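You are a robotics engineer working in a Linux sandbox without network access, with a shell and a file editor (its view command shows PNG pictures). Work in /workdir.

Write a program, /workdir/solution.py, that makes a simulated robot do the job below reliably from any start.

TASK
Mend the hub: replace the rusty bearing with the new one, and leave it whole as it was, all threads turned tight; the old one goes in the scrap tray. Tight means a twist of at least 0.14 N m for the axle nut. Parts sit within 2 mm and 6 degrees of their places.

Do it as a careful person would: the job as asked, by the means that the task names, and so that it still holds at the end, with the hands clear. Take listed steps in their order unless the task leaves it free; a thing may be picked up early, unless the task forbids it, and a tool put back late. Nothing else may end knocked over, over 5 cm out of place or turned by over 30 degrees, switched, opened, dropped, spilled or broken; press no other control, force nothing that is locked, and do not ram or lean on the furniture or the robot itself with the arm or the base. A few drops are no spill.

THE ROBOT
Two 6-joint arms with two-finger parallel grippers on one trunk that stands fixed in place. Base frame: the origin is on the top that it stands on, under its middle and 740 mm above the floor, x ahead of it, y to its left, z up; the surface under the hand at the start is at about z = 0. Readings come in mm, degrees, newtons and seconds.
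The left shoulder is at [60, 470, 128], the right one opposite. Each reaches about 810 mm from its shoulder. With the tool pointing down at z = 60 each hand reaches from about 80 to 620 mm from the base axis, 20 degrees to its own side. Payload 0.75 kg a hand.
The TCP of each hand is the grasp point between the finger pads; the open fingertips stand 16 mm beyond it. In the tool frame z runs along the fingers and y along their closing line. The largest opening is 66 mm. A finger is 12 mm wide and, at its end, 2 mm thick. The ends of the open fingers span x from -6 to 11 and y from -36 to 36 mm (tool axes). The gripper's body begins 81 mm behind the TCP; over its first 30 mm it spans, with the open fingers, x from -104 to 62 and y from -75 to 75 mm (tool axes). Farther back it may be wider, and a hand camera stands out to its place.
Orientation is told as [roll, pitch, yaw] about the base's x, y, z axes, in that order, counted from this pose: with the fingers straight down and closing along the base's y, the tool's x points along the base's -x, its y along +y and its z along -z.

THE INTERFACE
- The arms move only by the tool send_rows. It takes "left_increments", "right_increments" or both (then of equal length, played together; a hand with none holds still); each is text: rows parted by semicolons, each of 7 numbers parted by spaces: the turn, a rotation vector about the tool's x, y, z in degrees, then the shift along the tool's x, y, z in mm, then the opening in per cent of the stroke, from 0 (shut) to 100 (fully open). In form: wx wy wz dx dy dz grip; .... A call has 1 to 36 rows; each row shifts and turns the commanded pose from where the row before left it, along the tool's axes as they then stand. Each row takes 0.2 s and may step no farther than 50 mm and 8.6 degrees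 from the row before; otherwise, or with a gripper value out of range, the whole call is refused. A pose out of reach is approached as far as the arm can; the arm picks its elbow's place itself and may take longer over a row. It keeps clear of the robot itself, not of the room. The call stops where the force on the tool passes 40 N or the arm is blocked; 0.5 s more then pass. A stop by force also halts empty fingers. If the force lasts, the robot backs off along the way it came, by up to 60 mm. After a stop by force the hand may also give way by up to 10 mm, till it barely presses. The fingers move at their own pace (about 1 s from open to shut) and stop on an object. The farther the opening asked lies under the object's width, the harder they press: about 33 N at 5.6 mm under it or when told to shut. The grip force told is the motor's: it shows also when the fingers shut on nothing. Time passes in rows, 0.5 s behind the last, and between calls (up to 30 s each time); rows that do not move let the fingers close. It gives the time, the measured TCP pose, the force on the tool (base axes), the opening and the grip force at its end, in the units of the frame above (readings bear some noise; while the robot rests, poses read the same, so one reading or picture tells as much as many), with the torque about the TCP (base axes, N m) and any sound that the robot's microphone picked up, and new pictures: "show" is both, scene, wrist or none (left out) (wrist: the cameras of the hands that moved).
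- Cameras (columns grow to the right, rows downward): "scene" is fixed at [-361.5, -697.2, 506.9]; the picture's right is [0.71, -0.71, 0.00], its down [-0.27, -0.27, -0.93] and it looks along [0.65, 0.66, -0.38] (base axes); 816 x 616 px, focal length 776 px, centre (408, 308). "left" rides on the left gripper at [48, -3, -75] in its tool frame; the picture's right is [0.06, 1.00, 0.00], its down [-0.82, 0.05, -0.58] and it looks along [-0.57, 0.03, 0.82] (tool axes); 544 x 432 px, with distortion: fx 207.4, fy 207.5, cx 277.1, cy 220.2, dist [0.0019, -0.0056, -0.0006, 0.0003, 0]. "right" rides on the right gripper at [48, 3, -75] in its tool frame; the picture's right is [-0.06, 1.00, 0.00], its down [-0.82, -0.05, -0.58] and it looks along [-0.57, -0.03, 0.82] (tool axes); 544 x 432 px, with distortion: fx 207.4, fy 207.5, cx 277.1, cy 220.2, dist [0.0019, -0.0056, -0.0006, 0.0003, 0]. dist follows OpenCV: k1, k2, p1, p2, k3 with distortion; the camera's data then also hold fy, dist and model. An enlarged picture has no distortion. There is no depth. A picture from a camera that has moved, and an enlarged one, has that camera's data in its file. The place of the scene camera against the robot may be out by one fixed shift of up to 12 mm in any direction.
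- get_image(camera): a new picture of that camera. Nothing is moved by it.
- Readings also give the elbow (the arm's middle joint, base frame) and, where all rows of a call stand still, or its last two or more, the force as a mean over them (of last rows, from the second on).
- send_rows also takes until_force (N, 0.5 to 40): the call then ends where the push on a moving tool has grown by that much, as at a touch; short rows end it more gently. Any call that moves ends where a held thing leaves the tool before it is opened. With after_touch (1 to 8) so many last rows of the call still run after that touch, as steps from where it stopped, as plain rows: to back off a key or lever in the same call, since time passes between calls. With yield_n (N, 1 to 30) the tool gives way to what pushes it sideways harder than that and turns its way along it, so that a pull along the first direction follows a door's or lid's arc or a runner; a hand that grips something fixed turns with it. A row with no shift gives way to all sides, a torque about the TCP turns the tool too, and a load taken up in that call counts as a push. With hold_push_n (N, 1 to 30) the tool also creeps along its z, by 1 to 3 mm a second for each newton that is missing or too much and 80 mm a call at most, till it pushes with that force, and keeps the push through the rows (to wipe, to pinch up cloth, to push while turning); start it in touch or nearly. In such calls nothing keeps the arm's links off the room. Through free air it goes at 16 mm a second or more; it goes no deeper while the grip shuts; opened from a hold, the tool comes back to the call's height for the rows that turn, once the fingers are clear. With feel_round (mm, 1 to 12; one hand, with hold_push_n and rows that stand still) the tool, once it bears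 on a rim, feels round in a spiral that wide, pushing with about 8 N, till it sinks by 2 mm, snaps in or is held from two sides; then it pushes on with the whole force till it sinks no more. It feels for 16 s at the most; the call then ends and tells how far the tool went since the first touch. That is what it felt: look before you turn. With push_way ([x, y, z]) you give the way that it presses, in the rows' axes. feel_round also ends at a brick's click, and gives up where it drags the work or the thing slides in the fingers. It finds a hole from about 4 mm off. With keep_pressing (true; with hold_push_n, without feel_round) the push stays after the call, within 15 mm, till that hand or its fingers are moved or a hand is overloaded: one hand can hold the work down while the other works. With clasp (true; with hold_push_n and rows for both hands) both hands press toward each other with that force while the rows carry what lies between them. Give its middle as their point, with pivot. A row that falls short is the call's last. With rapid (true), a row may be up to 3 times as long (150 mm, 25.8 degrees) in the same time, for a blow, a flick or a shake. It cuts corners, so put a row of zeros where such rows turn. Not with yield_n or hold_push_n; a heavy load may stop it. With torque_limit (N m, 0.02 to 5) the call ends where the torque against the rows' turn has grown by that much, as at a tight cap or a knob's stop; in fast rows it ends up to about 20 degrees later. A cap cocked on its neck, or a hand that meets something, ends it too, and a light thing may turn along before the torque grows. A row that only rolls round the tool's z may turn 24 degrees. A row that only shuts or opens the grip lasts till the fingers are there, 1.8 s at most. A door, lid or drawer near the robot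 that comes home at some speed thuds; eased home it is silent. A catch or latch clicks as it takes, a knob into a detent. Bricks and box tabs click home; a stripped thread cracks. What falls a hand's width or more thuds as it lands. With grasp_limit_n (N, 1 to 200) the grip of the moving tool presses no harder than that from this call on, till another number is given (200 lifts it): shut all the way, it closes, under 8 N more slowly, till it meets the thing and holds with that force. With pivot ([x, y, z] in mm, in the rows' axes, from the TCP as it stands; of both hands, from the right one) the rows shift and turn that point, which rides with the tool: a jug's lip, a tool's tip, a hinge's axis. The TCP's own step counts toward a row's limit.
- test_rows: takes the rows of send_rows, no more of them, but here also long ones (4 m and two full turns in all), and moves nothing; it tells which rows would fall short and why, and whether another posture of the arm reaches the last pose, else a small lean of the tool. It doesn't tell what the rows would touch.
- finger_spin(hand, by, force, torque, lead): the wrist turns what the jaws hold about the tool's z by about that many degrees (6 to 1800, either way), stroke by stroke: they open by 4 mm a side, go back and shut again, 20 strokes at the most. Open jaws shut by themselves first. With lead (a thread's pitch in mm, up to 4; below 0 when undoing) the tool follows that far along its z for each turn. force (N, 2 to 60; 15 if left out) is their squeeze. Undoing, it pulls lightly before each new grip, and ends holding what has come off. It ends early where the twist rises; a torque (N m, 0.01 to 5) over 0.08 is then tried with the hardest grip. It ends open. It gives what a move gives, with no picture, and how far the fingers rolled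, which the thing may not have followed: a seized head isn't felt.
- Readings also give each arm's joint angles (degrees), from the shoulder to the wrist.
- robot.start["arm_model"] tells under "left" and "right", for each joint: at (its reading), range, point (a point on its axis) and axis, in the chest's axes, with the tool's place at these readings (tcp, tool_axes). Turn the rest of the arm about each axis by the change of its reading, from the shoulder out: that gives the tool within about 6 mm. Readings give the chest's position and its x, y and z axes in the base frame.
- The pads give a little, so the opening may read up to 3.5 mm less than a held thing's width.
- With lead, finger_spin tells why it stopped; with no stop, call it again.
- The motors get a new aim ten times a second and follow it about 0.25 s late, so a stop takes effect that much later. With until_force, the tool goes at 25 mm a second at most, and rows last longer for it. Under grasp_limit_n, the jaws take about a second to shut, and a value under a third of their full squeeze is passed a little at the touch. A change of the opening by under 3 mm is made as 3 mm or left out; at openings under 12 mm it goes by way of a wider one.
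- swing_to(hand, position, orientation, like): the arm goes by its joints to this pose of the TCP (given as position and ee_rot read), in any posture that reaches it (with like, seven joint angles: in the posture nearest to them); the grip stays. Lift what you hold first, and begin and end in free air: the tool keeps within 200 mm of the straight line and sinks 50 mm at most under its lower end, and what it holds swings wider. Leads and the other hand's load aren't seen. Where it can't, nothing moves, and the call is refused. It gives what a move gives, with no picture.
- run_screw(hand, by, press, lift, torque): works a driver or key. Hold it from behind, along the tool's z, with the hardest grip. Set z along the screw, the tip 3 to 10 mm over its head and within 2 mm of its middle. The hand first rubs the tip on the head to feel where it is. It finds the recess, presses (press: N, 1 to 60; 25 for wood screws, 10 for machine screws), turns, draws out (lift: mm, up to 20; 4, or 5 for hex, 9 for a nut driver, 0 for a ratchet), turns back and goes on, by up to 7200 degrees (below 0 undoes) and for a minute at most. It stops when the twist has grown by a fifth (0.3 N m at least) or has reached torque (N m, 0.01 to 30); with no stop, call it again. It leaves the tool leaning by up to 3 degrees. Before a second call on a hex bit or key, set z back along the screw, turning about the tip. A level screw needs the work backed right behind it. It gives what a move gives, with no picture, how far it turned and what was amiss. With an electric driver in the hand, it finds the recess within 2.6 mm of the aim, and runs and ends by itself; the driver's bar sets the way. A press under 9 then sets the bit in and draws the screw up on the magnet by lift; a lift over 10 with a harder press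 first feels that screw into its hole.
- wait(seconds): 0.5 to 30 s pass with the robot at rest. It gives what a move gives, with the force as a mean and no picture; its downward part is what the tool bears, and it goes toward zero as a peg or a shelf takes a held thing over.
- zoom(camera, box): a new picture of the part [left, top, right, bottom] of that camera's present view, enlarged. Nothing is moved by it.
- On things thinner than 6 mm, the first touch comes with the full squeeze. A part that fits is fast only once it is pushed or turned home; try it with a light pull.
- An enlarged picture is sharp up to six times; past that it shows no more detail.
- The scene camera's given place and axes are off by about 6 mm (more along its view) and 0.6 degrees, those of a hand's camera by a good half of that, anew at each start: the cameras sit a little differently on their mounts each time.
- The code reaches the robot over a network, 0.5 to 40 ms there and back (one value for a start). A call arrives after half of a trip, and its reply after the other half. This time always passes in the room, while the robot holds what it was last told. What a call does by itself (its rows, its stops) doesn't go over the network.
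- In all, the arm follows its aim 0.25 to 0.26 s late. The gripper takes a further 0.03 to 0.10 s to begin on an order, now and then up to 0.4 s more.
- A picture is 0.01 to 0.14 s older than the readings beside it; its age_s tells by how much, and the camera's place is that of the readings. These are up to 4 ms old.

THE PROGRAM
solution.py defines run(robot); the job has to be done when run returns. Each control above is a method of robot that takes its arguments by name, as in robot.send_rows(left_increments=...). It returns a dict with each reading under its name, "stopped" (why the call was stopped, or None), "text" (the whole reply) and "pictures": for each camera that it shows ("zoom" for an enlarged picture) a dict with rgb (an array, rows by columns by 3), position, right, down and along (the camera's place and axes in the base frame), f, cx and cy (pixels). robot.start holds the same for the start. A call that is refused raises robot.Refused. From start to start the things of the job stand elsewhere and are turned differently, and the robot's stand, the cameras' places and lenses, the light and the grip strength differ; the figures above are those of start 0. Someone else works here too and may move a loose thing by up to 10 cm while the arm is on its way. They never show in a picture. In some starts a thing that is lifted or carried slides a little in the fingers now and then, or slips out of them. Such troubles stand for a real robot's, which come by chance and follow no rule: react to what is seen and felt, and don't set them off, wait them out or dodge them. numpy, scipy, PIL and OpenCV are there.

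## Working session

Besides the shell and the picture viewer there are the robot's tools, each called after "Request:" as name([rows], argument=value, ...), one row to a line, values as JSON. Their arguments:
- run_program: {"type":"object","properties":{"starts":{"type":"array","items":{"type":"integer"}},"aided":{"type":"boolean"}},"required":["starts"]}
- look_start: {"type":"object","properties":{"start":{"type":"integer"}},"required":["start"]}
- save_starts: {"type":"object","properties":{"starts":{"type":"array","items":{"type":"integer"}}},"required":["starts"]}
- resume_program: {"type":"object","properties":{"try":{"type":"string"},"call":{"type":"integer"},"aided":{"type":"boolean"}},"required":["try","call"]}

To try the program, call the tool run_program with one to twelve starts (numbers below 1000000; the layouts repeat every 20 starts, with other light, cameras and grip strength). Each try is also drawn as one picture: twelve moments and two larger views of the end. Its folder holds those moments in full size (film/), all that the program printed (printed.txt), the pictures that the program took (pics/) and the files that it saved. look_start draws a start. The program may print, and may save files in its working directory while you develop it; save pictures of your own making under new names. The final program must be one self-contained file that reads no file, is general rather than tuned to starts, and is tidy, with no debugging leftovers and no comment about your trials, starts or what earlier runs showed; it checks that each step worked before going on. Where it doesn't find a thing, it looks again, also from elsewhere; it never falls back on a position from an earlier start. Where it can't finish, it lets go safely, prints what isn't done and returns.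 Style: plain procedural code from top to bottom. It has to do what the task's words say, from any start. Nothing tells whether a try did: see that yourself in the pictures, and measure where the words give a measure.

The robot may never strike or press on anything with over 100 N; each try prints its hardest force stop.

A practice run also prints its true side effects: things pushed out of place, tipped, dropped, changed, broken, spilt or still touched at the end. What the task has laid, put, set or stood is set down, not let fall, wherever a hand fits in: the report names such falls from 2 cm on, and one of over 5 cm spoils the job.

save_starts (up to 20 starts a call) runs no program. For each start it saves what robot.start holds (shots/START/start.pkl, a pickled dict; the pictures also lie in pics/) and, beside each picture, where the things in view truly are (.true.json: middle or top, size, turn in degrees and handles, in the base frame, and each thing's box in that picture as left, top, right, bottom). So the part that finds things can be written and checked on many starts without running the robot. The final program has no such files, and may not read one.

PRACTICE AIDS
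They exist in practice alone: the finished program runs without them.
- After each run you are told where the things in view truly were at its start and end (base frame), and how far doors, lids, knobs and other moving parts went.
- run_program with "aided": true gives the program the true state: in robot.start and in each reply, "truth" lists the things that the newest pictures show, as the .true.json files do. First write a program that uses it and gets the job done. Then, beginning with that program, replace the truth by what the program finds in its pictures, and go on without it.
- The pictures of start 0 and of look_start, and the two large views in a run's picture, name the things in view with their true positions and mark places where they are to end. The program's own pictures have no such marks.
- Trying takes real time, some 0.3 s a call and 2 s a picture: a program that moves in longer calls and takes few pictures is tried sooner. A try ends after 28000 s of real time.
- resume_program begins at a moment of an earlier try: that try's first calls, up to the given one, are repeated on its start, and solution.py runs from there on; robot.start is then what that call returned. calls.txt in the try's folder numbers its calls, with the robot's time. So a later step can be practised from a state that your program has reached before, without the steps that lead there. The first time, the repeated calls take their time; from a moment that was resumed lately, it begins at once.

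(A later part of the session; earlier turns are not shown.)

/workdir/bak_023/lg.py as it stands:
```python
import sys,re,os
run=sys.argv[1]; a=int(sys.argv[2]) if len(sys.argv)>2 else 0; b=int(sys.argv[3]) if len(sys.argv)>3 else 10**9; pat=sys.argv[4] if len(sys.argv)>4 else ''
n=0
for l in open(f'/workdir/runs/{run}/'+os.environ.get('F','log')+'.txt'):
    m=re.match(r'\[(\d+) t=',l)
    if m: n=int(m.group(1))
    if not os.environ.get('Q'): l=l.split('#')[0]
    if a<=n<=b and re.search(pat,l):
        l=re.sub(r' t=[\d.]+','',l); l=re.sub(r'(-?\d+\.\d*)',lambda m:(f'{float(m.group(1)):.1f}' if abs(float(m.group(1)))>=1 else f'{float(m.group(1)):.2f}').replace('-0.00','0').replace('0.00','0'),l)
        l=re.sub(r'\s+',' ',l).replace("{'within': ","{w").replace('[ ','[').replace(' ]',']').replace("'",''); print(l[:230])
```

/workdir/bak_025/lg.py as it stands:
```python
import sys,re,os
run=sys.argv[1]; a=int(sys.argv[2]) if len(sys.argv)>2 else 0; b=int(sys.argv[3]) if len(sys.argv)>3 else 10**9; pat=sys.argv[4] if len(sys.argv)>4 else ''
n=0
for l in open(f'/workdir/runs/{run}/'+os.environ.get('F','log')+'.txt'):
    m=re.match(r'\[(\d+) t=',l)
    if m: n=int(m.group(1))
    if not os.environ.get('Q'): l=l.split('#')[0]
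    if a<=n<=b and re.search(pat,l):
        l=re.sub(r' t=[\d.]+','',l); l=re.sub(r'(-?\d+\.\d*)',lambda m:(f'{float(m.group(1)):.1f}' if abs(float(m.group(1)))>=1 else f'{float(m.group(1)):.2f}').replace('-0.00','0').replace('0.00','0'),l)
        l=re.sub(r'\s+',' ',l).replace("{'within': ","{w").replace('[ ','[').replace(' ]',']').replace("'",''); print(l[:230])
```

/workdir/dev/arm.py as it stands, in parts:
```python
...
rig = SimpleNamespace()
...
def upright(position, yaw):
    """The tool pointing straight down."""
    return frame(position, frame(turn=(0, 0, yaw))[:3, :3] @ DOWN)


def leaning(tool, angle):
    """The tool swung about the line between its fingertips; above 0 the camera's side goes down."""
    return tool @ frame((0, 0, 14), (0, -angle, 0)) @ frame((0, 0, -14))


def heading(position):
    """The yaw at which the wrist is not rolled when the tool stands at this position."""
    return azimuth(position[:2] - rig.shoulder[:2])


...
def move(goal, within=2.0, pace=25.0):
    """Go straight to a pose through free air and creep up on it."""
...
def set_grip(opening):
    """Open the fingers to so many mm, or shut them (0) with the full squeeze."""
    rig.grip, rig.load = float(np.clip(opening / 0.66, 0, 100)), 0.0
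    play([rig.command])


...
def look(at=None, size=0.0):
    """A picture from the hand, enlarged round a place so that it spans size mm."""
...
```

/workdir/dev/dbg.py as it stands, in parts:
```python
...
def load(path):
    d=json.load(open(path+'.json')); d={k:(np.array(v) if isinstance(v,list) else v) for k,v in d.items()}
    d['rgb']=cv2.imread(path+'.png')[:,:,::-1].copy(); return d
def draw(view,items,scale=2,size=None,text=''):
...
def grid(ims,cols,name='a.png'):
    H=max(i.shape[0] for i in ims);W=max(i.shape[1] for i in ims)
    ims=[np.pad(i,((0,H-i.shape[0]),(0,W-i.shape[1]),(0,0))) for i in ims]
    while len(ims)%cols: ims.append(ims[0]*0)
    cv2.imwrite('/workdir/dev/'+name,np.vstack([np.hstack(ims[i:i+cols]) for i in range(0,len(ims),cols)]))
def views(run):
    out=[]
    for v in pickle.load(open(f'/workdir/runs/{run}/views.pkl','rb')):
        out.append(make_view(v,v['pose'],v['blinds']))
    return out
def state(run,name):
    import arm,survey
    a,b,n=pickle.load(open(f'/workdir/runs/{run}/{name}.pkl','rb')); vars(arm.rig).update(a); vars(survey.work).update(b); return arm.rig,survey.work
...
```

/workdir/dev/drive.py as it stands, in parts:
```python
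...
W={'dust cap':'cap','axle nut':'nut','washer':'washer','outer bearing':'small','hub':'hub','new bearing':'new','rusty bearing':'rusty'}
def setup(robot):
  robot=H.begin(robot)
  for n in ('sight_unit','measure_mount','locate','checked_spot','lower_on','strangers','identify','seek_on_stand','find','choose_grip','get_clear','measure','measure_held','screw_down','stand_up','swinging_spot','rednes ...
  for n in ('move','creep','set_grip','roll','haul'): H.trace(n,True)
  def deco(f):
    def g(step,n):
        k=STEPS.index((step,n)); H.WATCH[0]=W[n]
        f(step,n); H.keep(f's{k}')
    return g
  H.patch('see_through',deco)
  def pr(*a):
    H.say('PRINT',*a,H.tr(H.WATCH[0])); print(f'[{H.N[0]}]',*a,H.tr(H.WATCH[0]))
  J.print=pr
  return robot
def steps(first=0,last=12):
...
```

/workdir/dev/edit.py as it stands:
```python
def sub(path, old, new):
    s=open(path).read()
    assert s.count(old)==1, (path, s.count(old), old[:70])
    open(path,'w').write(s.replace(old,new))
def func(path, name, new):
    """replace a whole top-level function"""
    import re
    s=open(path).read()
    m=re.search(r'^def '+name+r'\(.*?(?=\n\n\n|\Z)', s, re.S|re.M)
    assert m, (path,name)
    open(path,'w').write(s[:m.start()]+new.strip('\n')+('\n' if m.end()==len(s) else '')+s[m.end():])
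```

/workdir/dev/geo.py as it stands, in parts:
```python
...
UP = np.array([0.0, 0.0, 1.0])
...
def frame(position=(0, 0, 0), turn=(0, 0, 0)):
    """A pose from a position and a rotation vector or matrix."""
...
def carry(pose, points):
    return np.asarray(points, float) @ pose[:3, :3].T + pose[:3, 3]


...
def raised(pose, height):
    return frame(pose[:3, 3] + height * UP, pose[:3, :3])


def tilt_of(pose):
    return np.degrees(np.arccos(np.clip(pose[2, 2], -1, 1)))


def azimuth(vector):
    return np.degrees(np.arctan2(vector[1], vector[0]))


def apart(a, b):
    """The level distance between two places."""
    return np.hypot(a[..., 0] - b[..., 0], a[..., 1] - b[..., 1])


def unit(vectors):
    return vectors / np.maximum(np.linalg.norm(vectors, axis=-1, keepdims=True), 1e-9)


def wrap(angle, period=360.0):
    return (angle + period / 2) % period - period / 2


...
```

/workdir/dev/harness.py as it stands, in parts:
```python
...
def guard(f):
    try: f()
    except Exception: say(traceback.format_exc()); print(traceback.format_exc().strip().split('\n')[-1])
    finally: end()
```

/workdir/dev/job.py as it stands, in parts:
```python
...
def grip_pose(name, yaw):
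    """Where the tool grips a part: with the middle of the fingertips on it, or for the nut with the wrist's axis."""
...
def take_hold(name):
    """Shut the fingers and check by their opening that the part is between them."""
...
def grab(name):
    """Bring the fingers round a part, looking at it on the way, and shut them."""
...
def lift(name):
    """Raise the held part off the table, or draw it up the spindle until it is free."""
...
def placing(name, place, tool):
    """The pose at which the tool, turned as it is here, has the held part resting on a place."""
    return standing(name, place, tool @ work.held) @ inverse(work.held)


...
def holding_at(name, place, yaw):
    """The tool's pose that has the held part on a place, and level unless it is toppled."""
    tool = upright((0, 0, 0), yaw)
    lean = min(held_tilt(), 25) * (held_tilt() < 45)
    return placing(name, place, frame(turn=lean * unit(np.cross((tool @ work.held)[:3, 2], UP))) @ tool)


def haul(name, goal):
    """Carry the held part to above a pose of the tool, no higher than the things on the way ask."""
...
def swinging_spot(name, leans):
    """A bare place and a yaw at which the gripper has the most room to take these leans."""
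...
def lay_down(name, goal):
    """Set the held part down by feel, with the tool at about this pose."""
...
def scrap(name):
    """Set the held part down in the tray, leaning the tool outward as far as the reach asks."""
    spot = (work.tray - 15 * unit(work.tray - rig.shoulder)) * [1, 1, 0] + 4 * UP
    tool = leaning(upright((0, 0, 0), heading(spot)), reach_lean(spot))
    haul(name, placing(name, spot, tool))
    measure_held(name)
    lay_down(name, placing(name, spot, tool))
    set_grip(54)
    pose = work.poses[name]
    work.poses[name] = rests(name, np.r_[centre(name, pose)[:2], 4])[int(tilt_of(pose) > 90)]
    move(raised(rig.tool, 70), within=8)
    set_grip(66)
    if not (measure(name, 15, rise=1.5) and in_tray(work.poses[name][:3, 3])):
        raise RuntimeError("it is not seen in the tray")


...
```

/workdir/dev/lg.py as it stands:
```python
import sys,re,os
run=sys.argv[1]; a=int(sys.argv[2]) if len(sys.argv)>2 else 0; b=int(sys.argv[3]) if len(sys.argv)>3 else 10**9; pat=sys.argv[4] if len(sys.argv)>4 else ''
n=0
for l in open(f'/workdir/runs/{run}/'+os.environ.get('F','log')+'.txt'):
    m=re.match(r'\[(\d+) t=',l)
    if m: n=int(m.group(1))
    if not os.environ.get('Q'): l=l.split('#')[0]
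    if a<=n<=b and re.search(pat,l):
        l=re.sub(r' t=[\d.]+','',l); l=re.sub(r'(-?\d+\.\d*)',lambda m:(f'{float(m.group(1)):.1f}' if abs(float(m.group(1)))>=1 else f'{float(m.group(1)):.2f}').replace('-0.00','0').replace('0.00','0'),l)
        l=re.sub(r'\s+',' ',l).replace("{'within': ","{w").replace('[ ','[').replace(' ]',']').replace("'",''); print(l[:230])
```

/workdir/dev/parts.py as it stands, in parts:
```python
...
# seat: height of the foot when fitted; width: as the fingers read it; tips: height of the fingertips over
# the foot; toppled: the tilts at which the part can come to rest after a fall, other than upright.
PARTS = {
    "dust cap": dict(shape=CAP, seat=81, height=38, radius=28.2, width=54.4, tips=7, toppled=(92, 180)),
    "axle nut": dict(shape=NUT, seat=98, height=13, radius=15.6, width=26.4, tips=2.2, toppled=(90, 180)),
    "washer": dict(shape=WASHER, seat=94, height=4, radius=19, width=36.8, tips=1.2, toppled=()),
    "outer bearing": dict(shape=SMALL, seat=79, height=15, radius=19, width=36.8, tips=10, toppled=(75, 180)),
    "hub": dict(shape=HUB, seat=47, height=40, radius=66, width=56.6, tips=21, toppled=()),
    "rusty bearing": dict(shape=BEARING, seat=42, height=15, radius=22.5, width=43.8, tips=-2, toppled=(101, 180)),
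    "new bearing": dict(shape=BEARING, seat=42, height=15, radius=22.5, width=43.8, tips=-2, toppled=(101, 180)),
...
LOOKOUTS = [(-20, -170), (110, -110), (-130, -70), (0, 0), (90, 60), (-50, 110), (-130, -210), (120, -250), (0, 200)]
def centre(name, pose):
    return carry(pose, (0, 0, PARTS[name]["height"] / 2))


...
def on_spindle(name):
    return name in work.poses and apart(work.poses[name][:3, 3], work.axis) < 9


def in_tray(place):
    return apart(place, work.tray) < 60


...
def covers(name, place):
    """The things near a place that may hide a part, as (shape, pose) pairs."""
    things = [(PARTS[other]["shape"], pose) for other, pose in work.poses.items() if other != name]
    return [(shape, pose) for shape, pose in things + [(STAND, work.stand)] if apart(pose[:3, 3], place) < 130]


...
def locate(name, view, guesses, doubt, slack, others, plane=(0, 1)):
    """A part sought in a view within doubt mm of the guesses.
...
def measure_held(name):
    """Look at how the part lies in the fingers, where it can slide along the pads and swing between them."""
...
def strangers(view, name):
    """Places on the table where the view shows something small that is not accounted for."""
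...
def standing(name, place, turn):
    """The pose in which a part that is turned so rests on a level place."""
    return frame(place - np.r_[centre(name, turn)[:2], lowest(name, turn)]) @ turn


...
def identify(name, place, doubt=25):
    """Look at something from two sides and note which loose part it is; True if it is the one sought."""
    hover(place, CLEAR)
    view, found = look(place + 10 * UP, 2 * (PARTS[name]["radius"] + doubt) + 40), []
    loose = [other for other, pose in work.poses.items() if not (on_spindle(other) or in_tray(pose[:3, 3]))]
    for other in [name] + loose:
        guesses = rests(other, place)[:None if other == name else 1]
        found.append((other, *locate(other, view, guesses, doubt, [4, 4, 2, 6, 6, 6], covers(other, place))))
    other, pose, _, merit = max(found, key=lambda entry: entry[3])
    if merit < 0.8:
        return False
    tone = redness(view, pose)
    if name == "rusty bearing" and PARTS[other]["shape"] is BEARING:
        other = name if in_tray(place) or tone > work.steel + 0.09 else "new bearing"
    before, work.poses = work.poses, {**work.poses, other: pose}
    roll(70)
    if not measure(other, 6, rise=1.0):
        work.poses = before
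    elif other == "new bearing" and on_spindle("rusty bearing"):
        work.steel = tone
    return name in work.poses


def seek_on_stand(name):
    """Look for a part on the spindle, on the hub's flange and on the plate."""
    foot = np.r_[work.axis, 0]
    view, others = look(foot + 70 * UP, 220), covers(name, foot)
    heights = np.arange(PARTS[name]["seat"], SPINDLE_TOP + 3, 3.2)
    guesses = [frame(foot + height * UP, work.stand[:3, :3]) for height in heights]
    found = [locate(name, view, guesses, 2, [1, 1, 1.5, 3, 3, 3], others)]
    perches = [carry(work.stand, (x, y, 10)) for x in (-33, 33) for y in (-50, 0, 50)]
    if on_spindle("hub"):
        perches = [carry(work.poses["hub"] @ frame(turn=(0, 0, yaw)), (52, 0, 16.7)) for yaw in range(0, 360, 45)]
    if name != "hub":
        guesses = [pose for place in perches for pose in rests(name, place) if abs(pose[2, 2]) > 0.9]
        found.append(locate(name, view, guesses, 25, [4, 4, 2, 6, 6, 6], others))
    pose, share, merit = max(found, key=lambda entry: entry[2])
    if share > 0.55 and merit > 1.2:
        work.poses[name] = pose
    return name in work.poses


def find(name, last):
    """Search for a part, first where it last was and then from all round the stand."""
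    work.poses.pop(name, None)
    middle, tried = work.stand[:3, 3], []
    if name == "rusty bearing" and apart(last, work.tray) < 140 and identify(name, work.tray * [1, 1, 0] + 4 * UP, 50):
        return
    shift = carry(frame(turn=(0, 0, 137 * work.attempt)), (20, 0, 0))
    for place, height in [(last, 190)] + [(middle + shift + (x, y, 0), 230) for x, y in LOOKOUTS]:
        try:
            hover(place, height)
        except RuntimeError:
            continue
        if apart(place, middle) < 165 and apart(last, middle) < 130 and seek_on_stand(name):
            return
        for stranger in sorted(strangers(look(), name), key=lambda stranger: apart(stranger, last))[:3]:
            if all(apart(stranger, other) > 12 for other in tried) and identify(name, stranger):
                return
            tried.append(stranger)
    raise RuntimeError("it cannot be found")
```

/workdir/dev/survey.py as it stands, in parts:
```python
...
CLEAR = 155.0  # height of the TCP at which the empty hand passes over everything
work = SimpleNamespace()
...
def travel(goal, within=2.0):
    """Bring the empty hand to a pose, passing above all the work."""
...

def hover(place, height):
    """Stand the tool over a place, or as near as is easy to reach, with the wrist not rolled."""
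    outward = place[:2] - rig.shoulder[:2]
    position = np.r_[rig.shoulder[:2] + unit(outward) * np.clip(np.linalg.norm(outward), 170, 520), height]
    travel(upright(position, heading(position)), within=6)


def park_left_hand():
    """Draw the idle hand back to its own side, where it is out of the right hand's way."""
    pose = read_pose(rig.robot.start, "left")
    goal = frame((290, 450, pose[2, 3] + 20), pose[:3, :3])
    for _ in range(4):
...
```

```bash
cd /workdir/dev && python - <<'EOF'
from edit import *
s=open('parts.py').read()
s=s.replace('toppled=(92, 180)','tilts=(0, 92, 180)').replace('toppled=(90, 180)','tilts=(0, 90, 180)').replace('toppled=()','tilts=(0,)').replace('toppled=(75, 180)','tilts=(0, 75, 180)').replace('toppled=(101, 180)','tilts=(0, 101, 180)')
s=s.replace("the foot; toppled: the tilts at which the part can come to rest after a fall, other than upright.","the foot; tilts: those at which the part can come to rest after a fall.")
open('parts.py','w').write(s)
func('parts.py','rests','''
def rests(name, place, tilt):
    """The poses in which a part that is tilted so can rest on a level place."""
    yaws = range(0, 360, 30) if tilt % 180 else (0, 20, 40) if name == "axle nut" else (0,)
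    return [standing(name, place, frame(turn=(0, 0, yaw)) @ frame(turn=(tilt, 0, 0))) for yaw in yaws]


def recognise(name, view, places, tilts, doubt):
    """Seek a part that rests on one of these places at one of these tilts; returns as locate() does."""
    found = []
    for tilt in tilts:
        guesses = [pose for place in places for pose in rests(name, place, tilt)]
        pose, share, merit = locate(name, view, guesses, doubt, [4, 4, 2, 6, 6, 6], covers(name, places[0]))
        countersunk = name == "axle nut" and tilt == 180  # this face shows nearly all the edges of the other too
        found.append((pose, share, merit * (1.3 if countersunk else 1)))
    return max(found, key=lambda entry: entry[2])
''')
sub('parts.py','''    view, found = look(place + 10 * UP, 2 * (PARTS[name]["radius"] + doubt) + 40), []
    loose = [other for other, pose in work.poses.items() if not (on_spindle(other) or in_tray(pose[:3, 3]))]
    for other in [name] + loose:
        guesses = rests(other, place)[:None if other == name else 1]
        found.append((other, *locate(other, view, guesses, doubt, [4, 4, 2, 6, 6, 6], covers(other, place))))
''','''    view = look(place + 10 * UP, 2 * (PARTS[name]["radius"] + doubt) + 40)
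    loose = [other for other, pose in work.poses.items() if not (on_spindle(other) or in_tray(pose[:3, 3]))]
    found = [(name, *recognise(name, view, [place], PARTS[name]["tilts"], doubt))]
    found += [(other, *recognise(other, view, [place], (0,), doubt)) for other in loose]
''')
sub('parts.py','''        guesses = [pose for place in perches for pose in rests(name, place) if abs(pose[2, 2]) > 0.9]
        found.append(locate(name, view, guesses, 25, [4, 4, 2, 6, 6, 6], others))
''','''        found.append(recognise(name, view, perches, PARTS[name]["tilts"][::2], 25))
''')
sub('job.py','''rests(name, np.r_[centre(name, pose)[:2], 4])[int(tilt_of(pose) > 90)]''','''rests(name, np.r_[centre(name, pose)[:2], 4], 180 * (tilt_of(pose) > 90))[0]''')
func('parts.py','find','''
def find(name, last):
    """Search for a part, first where it last was and then from all round the stand."""
    work.poses.pop(name, None)
    middle, tried = work.stand[:3, 3], []
    if name == "rusty bearing" and apart(last, work.tray) < 140 and identify(name, work.tray * [1, 1, 0] + 4 * UP, 50):
        return
    shift = carry(frame(turn=(0, 0, 137 * work.attempt)), (20, 0, 0))
    for place, height in [(last, 190)] + [(middle + shift + (x, y, 0), 230) for x, y in LOOKOUTS]:
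        if not hover(place, height):
            continue
        if apart(place, middle) < 165 and apart(last, middle) < 130 and seek_on_stand(name):
            return
        for stranger in sorted(strangers(look(), name), key=lambda stranger: apart(stranger, last))[:3]:
            if all(apart(stranger, other) > 12 for other in tried) and identify(name, stranger):
                return
            tried.append(stranger)
    raise RuntimeError("it cannot be found")
''')
func('survey.py','hover','''
def hover(place, height):
    """Stand the tool over a place, or as near as is easy to reach, with the wrist not rolled; False if it can't."""
    outward = place[:2] - rig.shoulder[:2]
    position = np.r_[rig.shoulder[:2] + unit(outward) * np.clip(np.linalg.norm(outward), 170, 520), height]
    try:
        travel(upright(position, heading(position)), within=6)
    except RuntimeError:
        return False
    return True
''')
EOF
python - <<'EOF'
import re,glob,sys,time
sys.path.insert(0,'/workdir/dev')
from dbg import *
from job import *
for run in sorted(glob.glob('/workdir/runs/025_*')):
    r=run.split('/')[-1]; A=views(r); state(r,'s1'); work.poses={}
    last=None; out=[]
    for l in open(run+'/log.txt'):
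        m=re.search(r'view (\d+)',l)
        if m: last=int(m.group(1))
        m=re.search(r'locate \(axle nut.*-> \(\[([^\]]*)\], ([\d.]+)',l)
        if m and '(0, 2)' not in l:
            p=np.array(m.group(1).split(),float)
            if abs(p[2])<4 and float(m.group(2))>0.5:
                place=np.r_[p[:2]+[5,-4],0]; t=time.time()
                al=recognise('axle nut',A[last],[place],(0,90,180),25)
                out.append(f"t{tilt_of(al[0]):.0f}/{al[2]:.1f}")
    print(r,' '.join(out),f'{time.time()-t:.1f}s')
EOF
```

```text
025_start213 t0/4.7 t0/4.9 t0/4.8 0.6s
025_start214 t1/5.5 t1/5.4 t0/5.3 0.5s
025_start215 t0/4.5 t0/4.9 t0/4.8 0.6s
025_start216 t1/5.0 t1/5.4 t1/4.7 0.5s
025_start217 t1/5.3 t1/5.4 t1/5.3 0.5s
025_start218 t1/5.4 t1/4.4 t1/5.5 0.5s
025_start219 t1/5.1 0.5s
025_start221 t0/4.2 t0/4.9 t0/4.6 0.5s
025_start222 t1/5.0 t1/5.0 t1/4.9 0.5s
025_start223 t1/4.2 t1/4.7 t1/4.8 0.5s
025_start229 t1/5.4 t1/4.5 t1/5.3 0.5s
025_start231 t169/4.5 t179/7.6 t180/6.6 t180/6.8 t179/7.1 t180/6.8 t180/6.8 t179/5.9 t180/7.1 t179/6.3 t179/6.1 t179/8.0 t179/5.9 t180/6.4 t179/7.1 t179/6.9 t179/6.1 t179/8.0 t179/5.4 t173/4.0 0.4s
```

```bash
cd /workdir/dev && python - <<'EOF'
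from edit import *
func('survey.py','hover','''
def hover(place, height):
    """Stand the tool over a place, or as near as is easy to reach, with the wrist not rolled."""
    outward = place[:2] - rig.shoulder[:2]
    position = np.r_[rig.shoulder[:2] + unit(outward) * np.clip(np.linalg.norm(outward), 170, 520), height]
    travel(upright(position, heading(position)), within=6)
''')
sub('parts.py','''        if not hover(place, height):
            continue
        if apart(place, middle) < 165 and apart(last, middle) < 130 and seek_on_stand(name):
            return
        for stranger in sorted(strangers(look(), name), key=lambda stranger: apart(stranger, last))[:3]:
            if all(apart(stranger, other) > 12 for other in tried) and identify(name, stranger):
                return
            tried.append(stranger)
''','''        try:
            hover(place, height)
            if apart(place, middle) < 165 and apart(last, middle) < 130 and seek_on_stand(name):
                return
            for stranger in sorted(strangers(look(), name), key=lambda stranger: apart(stranger, last))[:3]:
                tried.append(stranger)
                if all(apart(stranger, other) > 12 for other in tried[:-1]) and identify(name, stranger):
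                    return
        except RuntimeError as mishap:
            print(f"While looking for the {name}: {mishap}")
''')
EOF
cat >> drive.py <<'EOF'
def topple(name,invert):
    spot, yaw = J.swinging_spot(name, (0, 50, -32))
    J.haul(name, holding_at(name, spot, yaw)); J.measure_held(name)
    J.lay_down(name, holding_at(name, spot, yaw)); J.set_grip(66)
    J.move(raised(leaning(grip_pose(name, yaw), -32), 5), within=1.5); take_hold(name); J.lift(name)
    for stage in range(1+invert):
        if stage:
            J.find(name,spot); print('   toppled once',H.tr(W[name]))
            old=J.grip_yaws
            J.grip_yaws=lambda n:[heading(spot)+wrap(azimuth(work.poses[n][:,2])+180-heading(spot))]
            try: J.grab(name)
            finally: J.grip_yaws=old
            J.lift(name); J.haul(name,holding_at(name,spot,yaw)); J.measure_held(name)
        goal = placing(name, spot, leaning(upright((0,0,0), yaw), 50))
        J.move(raised(goal, 25), within=6); J.lay_down(name, goal); J.set_grip(66)
        J.move(raised(rig.tool, 70), within=8); J.move(upright(np.r_[spot[:2], CLEAR], yaw), within=8)
    raise RuntimeError('INJECTED '+('invert' if invert else 'lying'))
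def drop(name,rng):
    spot, yaw = J.swinging_spot(name, (0, 50, -32))
    J.haul(name, holding_at(name, spot, yaw))
    J.move(leaning(upright(spot+rng.uniform(90,140)*UP,yaw),rng.uniform(20,50)),within=8); J.set_grip(66)
    raise RuntimeError('INJECTED drop')
def injected(robot,modes,names):
    """first time each named part is lifted, it is toppled or dropped"""
    rng=np.random.default_rng(int(abs(robot.start['right_position'][0]*1000+robot.start['right_contact_force'][2]*10)))
    robot=setup(robot); H.WATCH[0]='new'; done=set(); old=J.pick_up
    def pick_up(name):
        old(name)
        if name in names and name not in done:
            done.add(name); m=modes[rng.integers(len(modes))]
            if m=='drop' or name=='washer': drop(name,rng)
            else: topple(name,m=='invert')
    J.pick_up=pick_up
    H.guard(lambda: J.run(robot))
EOF
python - <<'EOF'
import sys; sys.path.insert(0,'/workdir/dev')
from edit import *
sub('/workdir/dev/drive.py',"  J.print=pr\n","  J.print=P.print=pr\n")
sub('/workdir/dev/drive.py',"'press_home','seated')","'press_home','seated','recognise','in_reach','lay_down','take_hold')")
EOF
cat > /workdir/solution.py <<'EOF'
import sys
sys.path.insert(0,'/workdir/dev')
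import drive
def run(robot):
    drive.injected(robot,['lying','invert'],['dust cap','axle nut','outer bearing','new bearing'])
EOF
```

```text
(no output)
```

Request:
run_program(starts=[239,246,240,247], aided=true)

```text
start 239: the program ran to its end; ended at 451 s after 404 calls; force stops 0; side effects: none; picture: runs/027_start239/film.png
truly, at the start (base frame, mm): new bearing middle [68.0, -315.0, 8.0], turned -148.0 degrees; trailer hub middle [175.0, -100.0, 67.0], turned -90.0 degrees; dust cap middle [175.0, -100.0, 100.0], turned -90.0 degrees; scrap tray top [205.0, 130.0, 4.0], turned -90.0 degrees; fuse holder middle [270.0, 645.0, 10.0], turned -90.0 degrees; pushrod middle [280.0, -640.0, 42.0], turned -90.0 degrees
truly, at the end (base frame, mm): new bearing middle [68.0, -315.0, 8.0], turned -148.0 degrees; trailer hub middle [175.0, -102.0, 67.0], turned -90.0 degrees; small bearing middle [175.0, -100.0, 87.0], turned -90.0 degrees; thrust washer middle [175.0, -100.0, 96.0], turned -90.0 degrees; axle nut middle [175.0, -100.0, 105.0], turned -90.0 degrees; dust cap middle [305.0, -311.0, 28.0], turned -84.0 degrees; scrap tray top [205.0, 130.0, 4.0], turned -90.0 degrees; fuse holder middle [270.0, 645.0, 10.0], turned -90.0 degrees; leaflet middle [545.0, -14.0, 133.0], turned -103.0 degrees
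[135] dust cap: it cannot be found /dust  305 -311 28 t91 y-84
[171] dust cap: it cannot be found /dust  305 -311 28 t91 y-84
[206] dust cap: it cannot be found /dust  305 -311 28 t91 y-84
[237] dust cap: it cannot be found /dust  305 -311 28 t91 y-84
[264] dust cap: it cannot be found /dust  305 -311 28 t91 y-84
[296] dust cap: it cannot be found /dust  305 -311 28 t91 y-84
[328] dust cap: it cannot be found /dust  305 -311 28 t91 y-84
[347] dust cap: it is not where it was /dust  305 -311 28 t91 y-84
[380] dust cap: it cannot be found /dust  305 -311 28 t91 y-84
[400] dust cap: it is not where it was /dust  305 -311 28 t91 y-84
[404] Stopped: the dust cap would not go as it should. Not done: take off the dust cap, take off the axle nut, take off the washer, take off the outer bearing, take off the hub, take off the rusty bearing, put on the new bearing, put on the hub, put on the outer bearing, put on the washer, put on the axle nut, put on the dust cap. /dust  305 -311 28 t91 y-84

start 246: the program ran to its end; ended at 19 s after 20 calls; force stops 0; side effects: none; picture: runs/027_start246/film.png
truly, at the start (base frame, mm): new bearing middle [69.0, -329.0, 8.0], turned 136.0 degrees; trailer hub middle [175.0, -100.0, 67.0], turned -90.0 degrees; dust cap middle [175.0, -100.0, 100.0], turned -90.0 degrees; scrap tray top [205.0, 130.0, 4.0], turned -90.0 degrees; fuse holder middle [270.0, 645.0, 10.0], turned -90.0 degrees; leaflet middle [540.0, -258.0, 133.0], turned -69.0 degrees
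truly, at the end (base frame, mm): new bearing middle [69.0, -329.0, 8.0], turned 136.0 degrees; trailer hub middle [175.0, -100.0, 67.0], turned -90.0 degrees; dust cap middle [175.0, -100.0, 100.0], turned -90.0 degrees; scrap tray top [205.0, 130.0, 4.0], turned -90.0 degrees; scrap tray middle [205.0, 130.0, 14.0], turned -90.0 degrees; fuse holder middle [270.0, 645.0, 10.0], turned -90.0 degrees; leaflet middle [540.0, -258.0, 133.0], turned -69.0 degrees
[20] Stopped: the arm did not get through (out of reach). Not done: look for the new bearing, take off the dust cap, take off the axle nut, take off the washer, take off the outer bearing, take off the hub, take off the rusty bearing, put on the new bearing, put on the hub, put on the outer bearing, put on the washer, put on the axle nut, put on the dust cap. /new b 69 -329 8 t0 y136

start 240: the program ran to its end; ended at 13123 s after 14163 calls; force stops 2, the hardest at 51 N; side effects: none; picture: runs/027_start240/film.png
truly, at the start (base frame, mm): new bearing middle [134.0, -224.0, 8.0], turned 44.0 degrees; trailer hub middle [175.0, -100.0, 67.0], turned -90.0 degrees; dust cap middle [175.0, -100.0, 100.0], turned -90.0 degrees; leaflet middle [533.0, -214.0, 133.0], turned -90.0 degrees; fuse holder middle [270.0, 645.0, 10.0], turned -90.0 degrees; pushrod middle [280.0, -640.0, 42.0], turned -90.0 degrees; pushrod middle [280.0, -680.0, 42.0], turned -90.0 degrees
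truly, at the end (base frame, mm): new bearing middle [202.0, -313.0, 21.0], turned -134.0 degrees; trailer hub middle [327.0, -106.0, 20.0], turned -96.0 degrees; small bearing middle [260.0, -210.0, 8.0], turned -82.0 degrees; axle nut middle [280.0, -352.0, 14.0], turned -122.0 degrees; dust cap middle [1.0, -226.0, 19.0], turned 105.0 degrees; rusty bearing middle [204.0, 106.0, 12.0], turned -88.0 degrees; scrap tray top [205.0, 130.0, 4.0], turned -90.0 degrees; scrap tray middle [205.0, 130.0, 14.0], turned -90.0 degrees; fuse holder middle [270.0, 645.0, 10.0], turned -90.0 degrees
[100] dust cap: INJECTED lying /dust  283 -343 28 t91 y-116
   toppled once /axle  274 -341 14 t90 y-1
[323] axle nut: INJECTED invert /axle  279 -345 7 t180 y-30
[347] axle nut: it is not where it was /axle  279 -345 7 t180 y-30
[371] axle nut: it is not where it was /axle  279 -345 7 t180 y-30
[410] axle nut: the arm did not get through (stopped in row 1 (right hand): the force on the tool passed its limit at 43 N (the readings are from after the stop); the commanded pose is now the measured one) /axle  279 -345 7 t180 y-30
[587] outer bearing: the fingers did not get hold of it /small 352 -196 8 t0 y36
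[834] new bearing: INJECTED lying /new b 176 -284 8 t180 y170
[13869] new bearing: it cannot be found /new b 202 -313 21 t108 y-134
[13905] new bearing: it cannot be found /new b 202 -313 21 t108 y-134
[13942] new bearing: it cannot be found /new b 202 -313 21 t108 y-134
[13976] new bearing: it cannot be found /new b 202 -313 21 t108 y-134
[14013] new bearing: it cannot be found /new b 202 -313 21 t108 y-134
[14053] new bearing: it cannot be found /new b 202 -313 21 t108 y-134
[14087] new bearing: it cannot be found /new b 202 -313 21 t108 y-134
[14121] new bearing: it cannot be found /new b 202 -313 21 t108 y-134
[14158] new bearing: it cannot be found /new b 202 -313 21 t108 y-134
[14163] Stopped: the new bearing would not go as it should. Not done: put on the new bearing, put on the hub, put on the outer bearing, put on the washer, put on the axle nut, put on the dust cap. /new b 202 -313 21 t108 y-134

start 247: the program ran to its end; ended at 406 s after 377 calls; force stops 0; side effects: none; picture: runs/027_start247/film.png
truly, at the start (base frame, mm): trailer hub middle [175.0, -200.0, 67.0], turned -90.0 degrees; dust cap middle [175.0, -200.0, 100.0], turned -90.0 degrees; scrap tray top [205.0, 30.0, 4.0], turned -90.0 degrees; fuse holder middle [270.0, 545.0, 10.0], turned -90.0 degrees; leaflet middle [527.0, -296.0, 133.0], turned -100.0 degrees; pushrod middle [280.0, -740.0, 42.0], turned -90.0 degrees; leaflet middle [624.0, 780.0, 133.0], turned -90.0 degrees; pushrod middle [280.0, -780.0, 42.0], turned -90.0 degrees
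truly, at the end (base frame, mm): trailer hub middle [175.0, -200.0, 67.0], turned -90.0 degrees; small bearing middle [175.0, -200.0, 87.0], turned -90.0 degrees; thrust washer middle [175.0, -200.0, 96.0], turned -90.0 degrees; axle nut middle [175.0, -200.0, 105.0], turned -90.0 degrees; dust cap middle [308.0, -439.0, 28.0], turned -141.0 degrees; scrap tray top [205.0, 30.0, 4.0], turned -90.0 degrees; scrap tray middle [205.0, 30.0, 14.0], turned -90.0 degrees; fuse holder middle [270.0, 545.0, 10.0], turned -90.0 degrees; leaflet middle [624.0, 780.0, 133.0], turned -90.0 degrees
[113] dust cap: INJECTED lying /dust  308 -439 28 t91 y-141
[140] dust cap: it cannot be found /dust  308 -439 28 t91 y-141
[171] dust cap: it cannot be found /dust  308 -439 28 t91 y-141
[199] dust cap: it cannot be found /dust  308 -439 28 t91 y-141
[225] dust cap: it cannot be found /dust  308 -439 28 t91 y-141
[254] dust cap: it cannot be found /dust  308 -439 28 t91 y-141
[281] dust cap: it cannot be found /dust  308 -439 28 t91 y-141
[309] dust cap: it cannot be found /dust  308 -439 28 t91 y-141
[344] dust cap: it cannot be found /dust  308 -439 28 t91 y-141
[373] dust cap: it cannot be found /dust  308 -439 28 t91 y-141
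[377] Stopped: the dust cap would not go as it should. Not done: take off the dust cap, take off the axle nut, take off the washer, take off the outer bearing, take off the hub, take off the rusty bearing, put on the new bearing, put on the hub, put on the outer bearing, put on the washer, put on the axle nut, put on the dust cap. /dust  308 -439 28 t91 y-141
```

```bash
cd /workdir/dev; python lg.py 027_start246 10 21 'move|TEXT|STOP'; python lg.py 027_start247 105 130 'view|strangers|recognise|identify|measure|PRINT' | cut -c1-200; python lg.py 027_start240 834 1100 'view|recognise|identify|measure|PRINT|stand_up|swing|choose|take_hold' | cut -c1-200 | head -70
```

```text
[10] move ([135.6 -241.4 170.0 0 0 -108.3]) {w6} -> 0 | tool [133.7 -240.4 171.1 -0.18 -0.43 -108.5] gap 66.1 F [1.2, 7.6, 2.5] 
[13] move ([249.5 -247.4 200.0 0 0 -65.8]) {w6} -> 0 | tool [250.5 -248.3 198.8 0.36 0.09 -66.1] gap 66.1 F [-5.5, -4.5, -4.2] 
[16] move ([296.7 -136.7 200.0 0 0 -18.3]) {w6} -> 0 | tool [294.8 -136.8 199.8 0.48 0.08 -18.0] gap 66.1 F [-4.8, -9.1, -3.6] 
[20] move ([223.5 24.4 240.0 0 0 -108.3]) RAISED the arm did not get through (out of reach) /new b 69 -329 8 t0 y136 
[113] PRINT dust cap: INJECTED lying /dust 308 -439 28 t91 y-141 
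[119] view 25 
[119] strangers . -> ([310.2 -437.4 0]) 
[121] view 26 
[121] recognise (dust cap, {}, ([310.2 -437.4 0]), (0, 92, 180), 25) -> ([319.1 -453.2 25.6 33.0 -46.7 -144.6], 0.46, 0.06) 
[121] recognise (new bearing, {}, ([310.2 -437.4 0]), (0), 25) -> ([323.8 -436.2 0.44 1.2 -0.38 0.91], 0.07, -5.1) 
[121] identify (dust cap, [310.2 -437.4 0]) -> False 
[123] view 27 
[123] strangers . -> ([317.7 -441.9 0]) 
[125] view 28 
[125] strangers . -> ([313.8 -444.2 0]) 
[127] view 29 
[127] strangers . -> () 
[129] view 30 
[129] strangers . -> () 
[834] PRINT new bearing: INJECTED lying /new b 176 -284 8 t180 y170 
[840] view 114 
[842] view 115 
[842] recognise (new bearing, {}, ([179.3 -286.3 0]), (0, 101, 180), 25) -> ([180.2 -288.4 14.8 1.1 -0.82 0.09], 0.72, 2.6) 
[842] recognise (dust cap, {}, ([179.3 -286.3 0]), (0), 25) -> ([169.9 -291.0 -1.0 8.1 4.2 2.2], 0.12, -5.1) 
[842] recognise (axle nut, {}, ([179.3 -286.3 0]), (0), 25) -> ([187.1 -284.1 -1.2 -4.0 -4.8 25.8], 0.30, -1.5) 
[842] recognise (washer, {}, ([179.3 -286.3 0]), (0), 25) -> ([176.8 -283.8 -0.80 1.5 -3.4 2.6], 0.22, -2.3) 
[842] recognise (outer bearing, {}, ([179.3 -286.3 0]), (0), 25) -> ([182.2 -291.4 -0.28 -9.6 -2.7 -0.14], 0.24, -2.4) 
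[842] recognise (hub, {}, ([179.3 -286.3 0]), (0), 25) -> ([182.3 -287.8 -1.1 2.0 -3.0 1.8], 0.05, -7.7) 
[844] view 116 
[844] measure (new bearing, 6) {rise: 1.0} -> True 
[844] identify (new bearing, [179.3 -286.3 0]) -> True 
[845] choose_grip (new bearing) -> (60.1, 66) 
[848] view 117 
[848] measure (new bearing, 8) -> True 
[855] view 118 
[855] measure (new bearing, 3) -> True 
[859] take_hold (new bearing) -> None 
[861] view 119 
[861] measure_held (new bearing) -> None 
[864] swinging_spot (new bearing, (0, 50, -32)) -> ([204.0 -311.0 0], -42.1) 
[866] view 120 
[866] measure_held (new bearing) -> None 
[879] take_hold (new bearing) -> None 
[896] view 121 
[898] view 122 
[898] recognise (new bearing, {}, ([221.5 -340.8 0]), (0, 101, 180), 25) -> ([222.2 -341.7 14.6 0.92 -1.4 0.07], 0.77, 3.1) 
[898] recognise (dust cap, {}, ([221.5 -340.8 0]), (0), 25) -> ([208.5 -334.9 -1.2 16.4 -8.1 0.40], 0.18, -4.0) 
[898] recognise (axle nut, {}, ([221.5 -340.8 0]), (0), 25) -> ([229.6 -339.2 0.04 -5.3 -2.7 16.7], 0.29, -1.6) 
[898] recognise (washer, {}, ([221.5 -340.8 0]), (0), 25) -> ([223.5 -346.4 0.44 -1.8 -1.1 -0.05], 0.26, -1.9) 
[898] recognise (outer bearing, {}, ([221.5 -340.8 0]), (0), 25) -> ([222.7 -344.6 -0.29 -4.8 -3.5 -0.17], 0.22, -2.6) 
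[898] recognise (hub, {}, ([221.5 -340.8 0]), (0), 25) -> ([221.4 -348.2 0.24 3.7 2.0 32.7], 0.08, -7.2) 
[900] view 123 
[900] measure (new bearing, 6) {rise: 1.0} -> True 
[900] identify (new bearing, [221.5 -340.8 0]) -> True 
[900] stand_up (new bearing) -> None 
[901] choose_grip (new bearing) -> (15.1, 66) 
[903] view 124 
[903] measure (new bearing, 8) -> True 
[910] view 125 
[910] measure (new bearing, 3) -> True 
[916] take_hold (new bearing) -> None 
[918] view 126 
[918] measure_held (new bearing) -> None 
[921] swinging_spot (new bearing, (0, 50, -32)) -> ([204.0 -311.0 0], -42.1) 
[924] view 127 
[924] measure_held (new bearing) -> None 
[936] take_hold (new bearing) -> None 
[952] view 128 
[954] view 129 
[954] recognise (new bearing, {}, ([230.8 -342.9 0]), (0, 101, 180), 25) -> ([231.2 -343.6 14.8 0.99 -1.1 -0.01], 0.70, 2.4) 
[954] recognise (dust cap, {}, ([230.8 -342.9 0]), (0), 25) -> ([243.9 -352.0 -1.4 -1.3 6.2 -1.5], 0.13, -4.8) 
[954] recognise (axle nut, {}, ([230.8 -342.9 0]), (0), 25) -> ([239.2 -340.5 -1.3 -6.7 -1.5 23.3], 0.34, -1.1) 
[954] recognise (washer, {}, ([230.8 -342.9 0]), (0), 25) -> ([233.1 -348.6 -0.06 -2.0 1.1 0.08], 0.19, -2.6) 
[954] recognise (outer bearing, {}, ([230.8 -342.9 0]), (0), 25) -> ([236.7 -339.2 0.02 -5.6 -2.8 -0.14], 0.19, -2.9) 
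[954] recognise (hub, {}, ([230.8 -342.9 0]), (0), 25) -> ([232.3 -340.4 -0.11 2.0 -7.2 12.2], 0.07, -7.1) 
[956] view 130 
[956] measure (new bearing, 6) {rise: 1.0} -> True 
[956] identify (new bearing, [230.8 -342.9 0]) -> True 
[956] stand_up (new bearing) -> None 
[957] choose_grip (new bearing) -> (15.0, 66) 
[959] view 131 
[959] measure (new bearing, 8) -> True 
[965] view 132 
[965] measure (new bearing, 3) -> True 
[974] take_hold (new bearing) -> None 
[976] view 133 
[976] measure_held (new bearing) -> None 
[979] swinging_spot (new bearing, (0, 50, -32)) -> ([204.0 -311.0 0], -42.1) 
[982] view 134 
```

```bash
cd /workdir/dev && python lg.py 027_start240 100 130 'view|recognise \(dust|PRINT' | cut -c1-150; python lg.py 027_start240 323 420 'recognise \(axle|measure|PRINT|choose|STOP|swing|take_hold' | cut -c1-170;  python lg.py 027_start240 560 590 'recognise \(outer|measure|PRINT|choose|STOP|swing|take_hold' | cut -c1-170; python lg.py 027_start240 13830 13870 'view|recognise \(new|PRINT|strangers' | cut -c1-150 | head; python lg.py 027_start239 90 120 'view|recognise \(dust|PRINT|strangers' | cut -c1-150; ls -la ../runs/027_start240/*.pkl
```

```text
[100] PRINT dust cap: INJECTED lying /dust 283 -343 28 t91 y-116 
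[106] view 25 
[108] view 26 
[108] recognise (dust cap, {}, ([289.7 -351.3 0]), (0, 92, 180), 25) -> ([305.2 -362.6 24.5 48.9 -29.8 -121.4], 0.52, 1.0) 
[110] view 27 
[112] view 28 
[117] view 29 
[127] view 30 
[323] PRINT axle nut: INJECTED invert /axle 279 -345 7 t180 y-30 
[331] recognise (axle nut, {}, ([260.0 -99.0 0]), (0, 90, 180), 25) -> ([253.6 -95.8 13.7 57.3 -0.30 -90.2], 1.0, 2.5) 
[333] measure (axle nut, 6) {rise: 1.0} -> False 
[337] recognise (axle nut, {}, ([278.8 -354.6 0]), (0, 90, 180), 25) -> ([283.1 -353.1 10.1 -9.5 -3.9 -2.1], 0.57, 1.8) 
[339] measure (axle nut, 6) {rise: 1.0} -> True 
[343] choose_grip (axle nut) -> (8.9, 66) 
[347] measure (axle nut, 8) -> False 
[347] PRINT axle nut: it is not where it was /axle 279 -345 7 t180 y-30 
[355] recognise (axle nut, {}, ([259.3 -99.0 0]), (0, 90, 180), 25) -> ([253.3 -94.7 13.7 57.3 -0.25 -90.2], 0.95, 2.4) 
[357] measure (axle nut, 6) {rise: 1.0} -> False 
[361] recognise (axle nut, {}, ([280.7 -351.5 0]), (0, 90, 180), 25) -> ([283.4 -353.0 10.2 -10.0 0.77 58.3], 0.69, 3.6) 
[363] measure (axle nut, 6) {rise: 1.0} -> True 
[366] choose_grip (axle nut) -> (-122.0, 66) 
[371] measure (axle nut, 8) -> False 
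[371] PRINT axle nut: it is not where it was /axle 279 -345 7 t180 y-30 
[381] recognise (axle nut, {}, ([258.1 -97.9 0]), (0, 90, 180), 25) -> ([253.6 -96.8 13.6 57.3 -0.83 -90.8], 0.95, 2.4) 
[383] measure (axle nut, 6) {rise: 1.0} -> False 
[387] recognise (axle nut, {}, ([282.1 -360.0 0]), (0, 90, 180), 25) -> ([283.2 -352.9 10.3 -9.2 -3.6 58.1], 0.61, 2.3) 
[389] measure (axle nut, 6) {rise: 1.0} -> True 
[392] choose_grip (axle nut) -> (-121.9, 66) 
[397] measure (axle nut, 8) -> True 
[403] measure (axle nut, 3) -> False 
[410] STOPPED stopped in row 1 (right hand): the force on the tool passed its limit at 43 N (the readings are from after the stop); the commanded pose is now the measured
[410] move ([282.0 -355.5 15.0 0 0 57.7]) RAISED the arm did not get through (stopped in row 1 (right hand): the force on the tool passed its limit at 43 N (the readings 
[410] grab (axle nut) RAISED the arm did not get through (stopped in row 1 (right hand): the force on the tool passed its limit at 43 N (the readings are from after the s
[410] PRINT axle nut: the arm did not get through (stopped in row 1 (right hand): the force on the tool passed its limit at 43 N (the readings are from after the stop); t
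[571] swinging_spot (outer bearing, (0, 50, -32)) -> ([351.0 -122.0 0], 80.1) 
[573] measure_held (outer bearing) -> None 
[587] PRINT outer bearing: the fingers did not get hold of it /small 352 -196 8 t0 y36 
[13844] view 1696 
[13844] strangers . -> ([208.9 -317.1 0]) 
[13846] view 1697 
[13846] recognise (new bearing, {}, ([208.9 -317.1 0]), (0, 101, 180), 25) -> ([200.7 -314.2 21.9 -44.0 34.5 51.8], 0.46, 0.06) 
[13849] view 1698 
[13849] strangers . -> ([210.1 -320.8 0]) 
[13851] view 1699 
[13851] strangers . -> () 
[13854] view 1700 
[13854] strangers . -> () 
[109] view 25 
[109] strangers . -> ([314.2 -303.8 0]) 
[111] view 26 
[111] recognise (dust cap, {}, ([314.2 -303.8 0]), (0, 92, 180), 25) -> ([290.1 -308.1 30.8 57.2 2.7 92.7], 0.48, 0.35) 
[113] view 27 
[113] strangers . -> ([319.4 -305.4 0]) 
[115] view 28 
[115] strangers . -> ([247.0 -87.8 0], [312.3 -309.1 0]) 
[117] view 29 
[117] recognise (dust cap, {}, ([247.0 -87.8 0]), (0, 92, 180), 25) -> ([201.1 -94.5 28.5 -56.6 0.94 89.0], 0.89, 2.7) 
[119] view 30 
-rw-r--r-- 1 agent agent    5045116 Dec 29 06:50 ../runs/027_start240/raw.pkl
-rw-r--r-- 1 agent agent     873889 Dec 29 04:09 ../runs/027_start240/s0.pkl
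-rw-r--r-- 1 agent agent     874063 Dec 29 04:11 ../runs/027_start240/s1.pkl
-rw-r--r-- 1 agent agent     874506 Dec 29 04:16 ../runs/027_start240/s2.pkl
-rw-r--r-- 1 agent agent     874108 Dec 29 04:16 ../runs/027_start240/s3.pkl
-rw-r--r-- 1 agent agent     874398 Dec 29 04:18 ../runs/027_start240/s4.pkl
-rw-r--r-- 1 agent agent     874016 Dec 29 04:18 ../runs/027_start240/s5.pkl
-rw-r--r-- 1 agent agent     874154 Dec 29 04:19 ../runs/027_start240/s6.pkl
-rw-r--r-- 1 agent agent 1277301293 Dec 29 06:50 ../runs/027_start240/views.pkl
```

```bash
cd /workdir/dev && df -h /workdir | tail -1; python - <<'EOF'
import pickle
V=pickle.load(open('/workdir/runs/027_start240/views.pkl','rb'))
keep=V[:135]+V[1690:1700]
pickle.dump(keep,open('/workdir/runs/027_start240/views.pkl','wb'))
EOF
du -sh ../runs/027_start240/*| sort -h | tail -3; python lg.py 027_start240 323 345 'view|recognise \(axle' | cut -c1-60;  cat > v11.py <<'EOF'
from dbg import *
from job import *
ims=[]
for run,k,name,place in (('027_start247',26,'dust cap',(310.2,-437.4)),('027_start239',26,'dust cap',(314.2,-303.8)),('027_start240',26,'dust cap',(289.7,-351.3)),('027_start240',142,'new bearing',(208.9,-317.1)),('027_start239',29,'dust cap',(247,-87.8)),('027_start240',115,'new bearing',(179.3,-286.3))):
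    A=views(run); state(run,'s0'); work.poses.pop(name,None)
    p,s,m=recognise(name,A[k],[np.r_[place,0]],PARTS[name]['tilts'],25)
    ims.append(draw(A[k],[(PARTS[name]['shape'],p)],scale=1.5,size=420,text=f'{tilt_of(p):.0f} {s:.2f} {m:.1f}'))
grid(ims,3)
EOF
python v11.py
```

```text
/dev/vda        252G  7.4G   74G  10% /
4.9M	../runs/027_start240/raw.pkl
99M	../runs/027_start240/views.pkl
580M	../runs/027_start240/pics
[329] view 47 
[331] view 48 
[331] recognise (axle nut, {}, ([260.0 -99.0 0]), (0, 90, 18
[333] view 49 
[335] view 50 
[337] view 51 
[337] recognise (axle nut, {}, ([278.8 -354.6 0]), (0, 90, 1
[339] view 52 
[342] view 53 
```

View /workdir/dev/a.png

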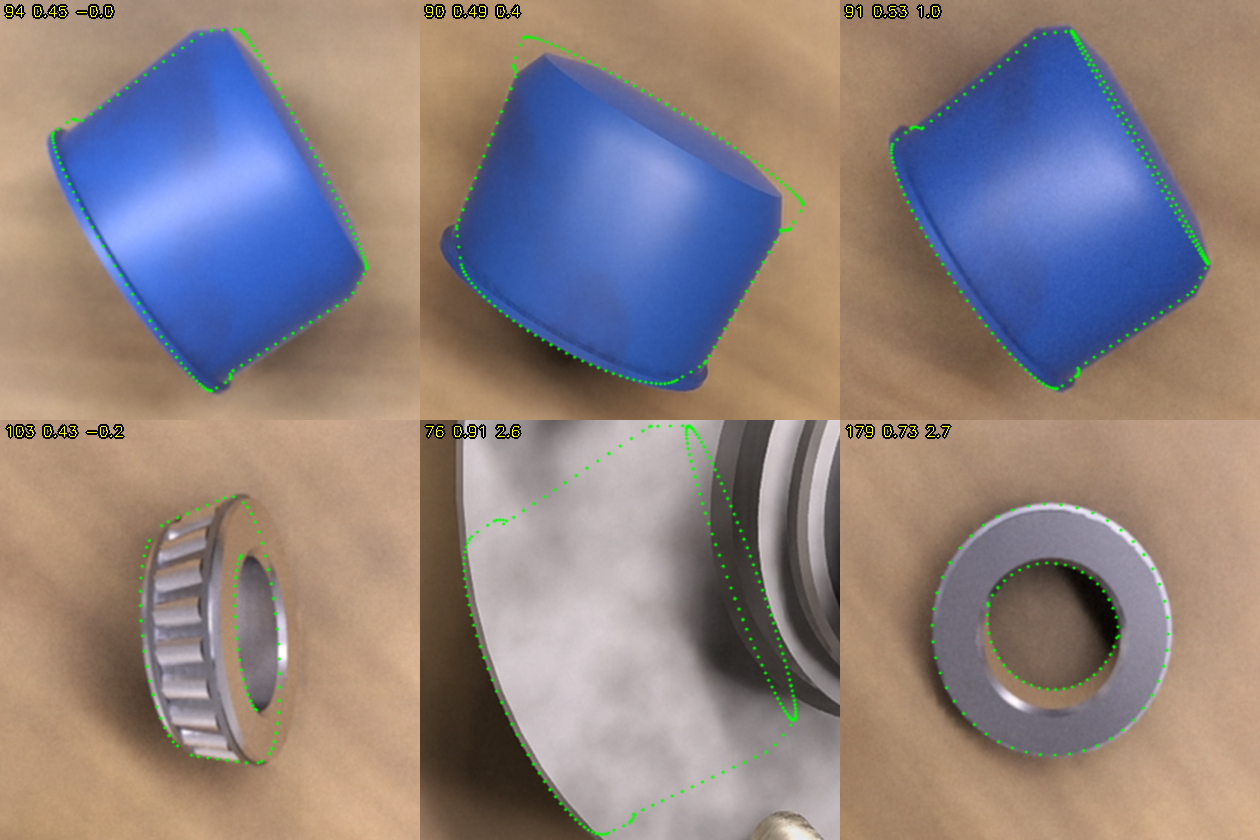

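```bash
cd /workdir/dev && rm -rf ../runs/027_start240/pics && python lg.py 027_start240 336 347 'view|locate \(axle' | sed 's/(axle.*->//' | cut -c1-160; cat > v11.py <<'EOF'
from dbg import *
from job import *
ims=[]
A=views('027_start240'); state('027_start240','s1'); name='axle nut'; work.poses.pop(name,None)
for k in (51,52,53,54):
    p,s,m=recognise(name,A[k],[np.r_[278.8,-354.6,0]],PARTS[name]['tilts'],25)
    ims.append(draw(A[k],[(PARTS[name]['shape'],p)],scale=1,text=f'{p[:3,3]} {tilt_of(p):.0f} {s:.2f} {m:.1f}'))
grid(ims,2)
EOF
python v11.py
```

```text
[337] view 51 
[337] locate  ([285.8 -352.5 -2.6 -12.6 -3.1 -1.5], 0.56, 1.1) 
[337] locate  ([283.4 -353.3 13.8 2.0 57.2 -2.1], 0.45, -0.04) 
[337] locate  ([283.1 -353.1 10.1 -9.5 -3.9 -2.1], 0.57, 1.4) 
[339] view 52 
[339] locate  ([283.0 -354.1 9.5 -10.1 -1.6 -2.7], 0.67, 2.5) 
[342] view 53 
[347] view 54 
[347] locate  ([286.5 -352.8 9.3 -9.9 -1.8 -1.1], 0.43, -0.28) 
```

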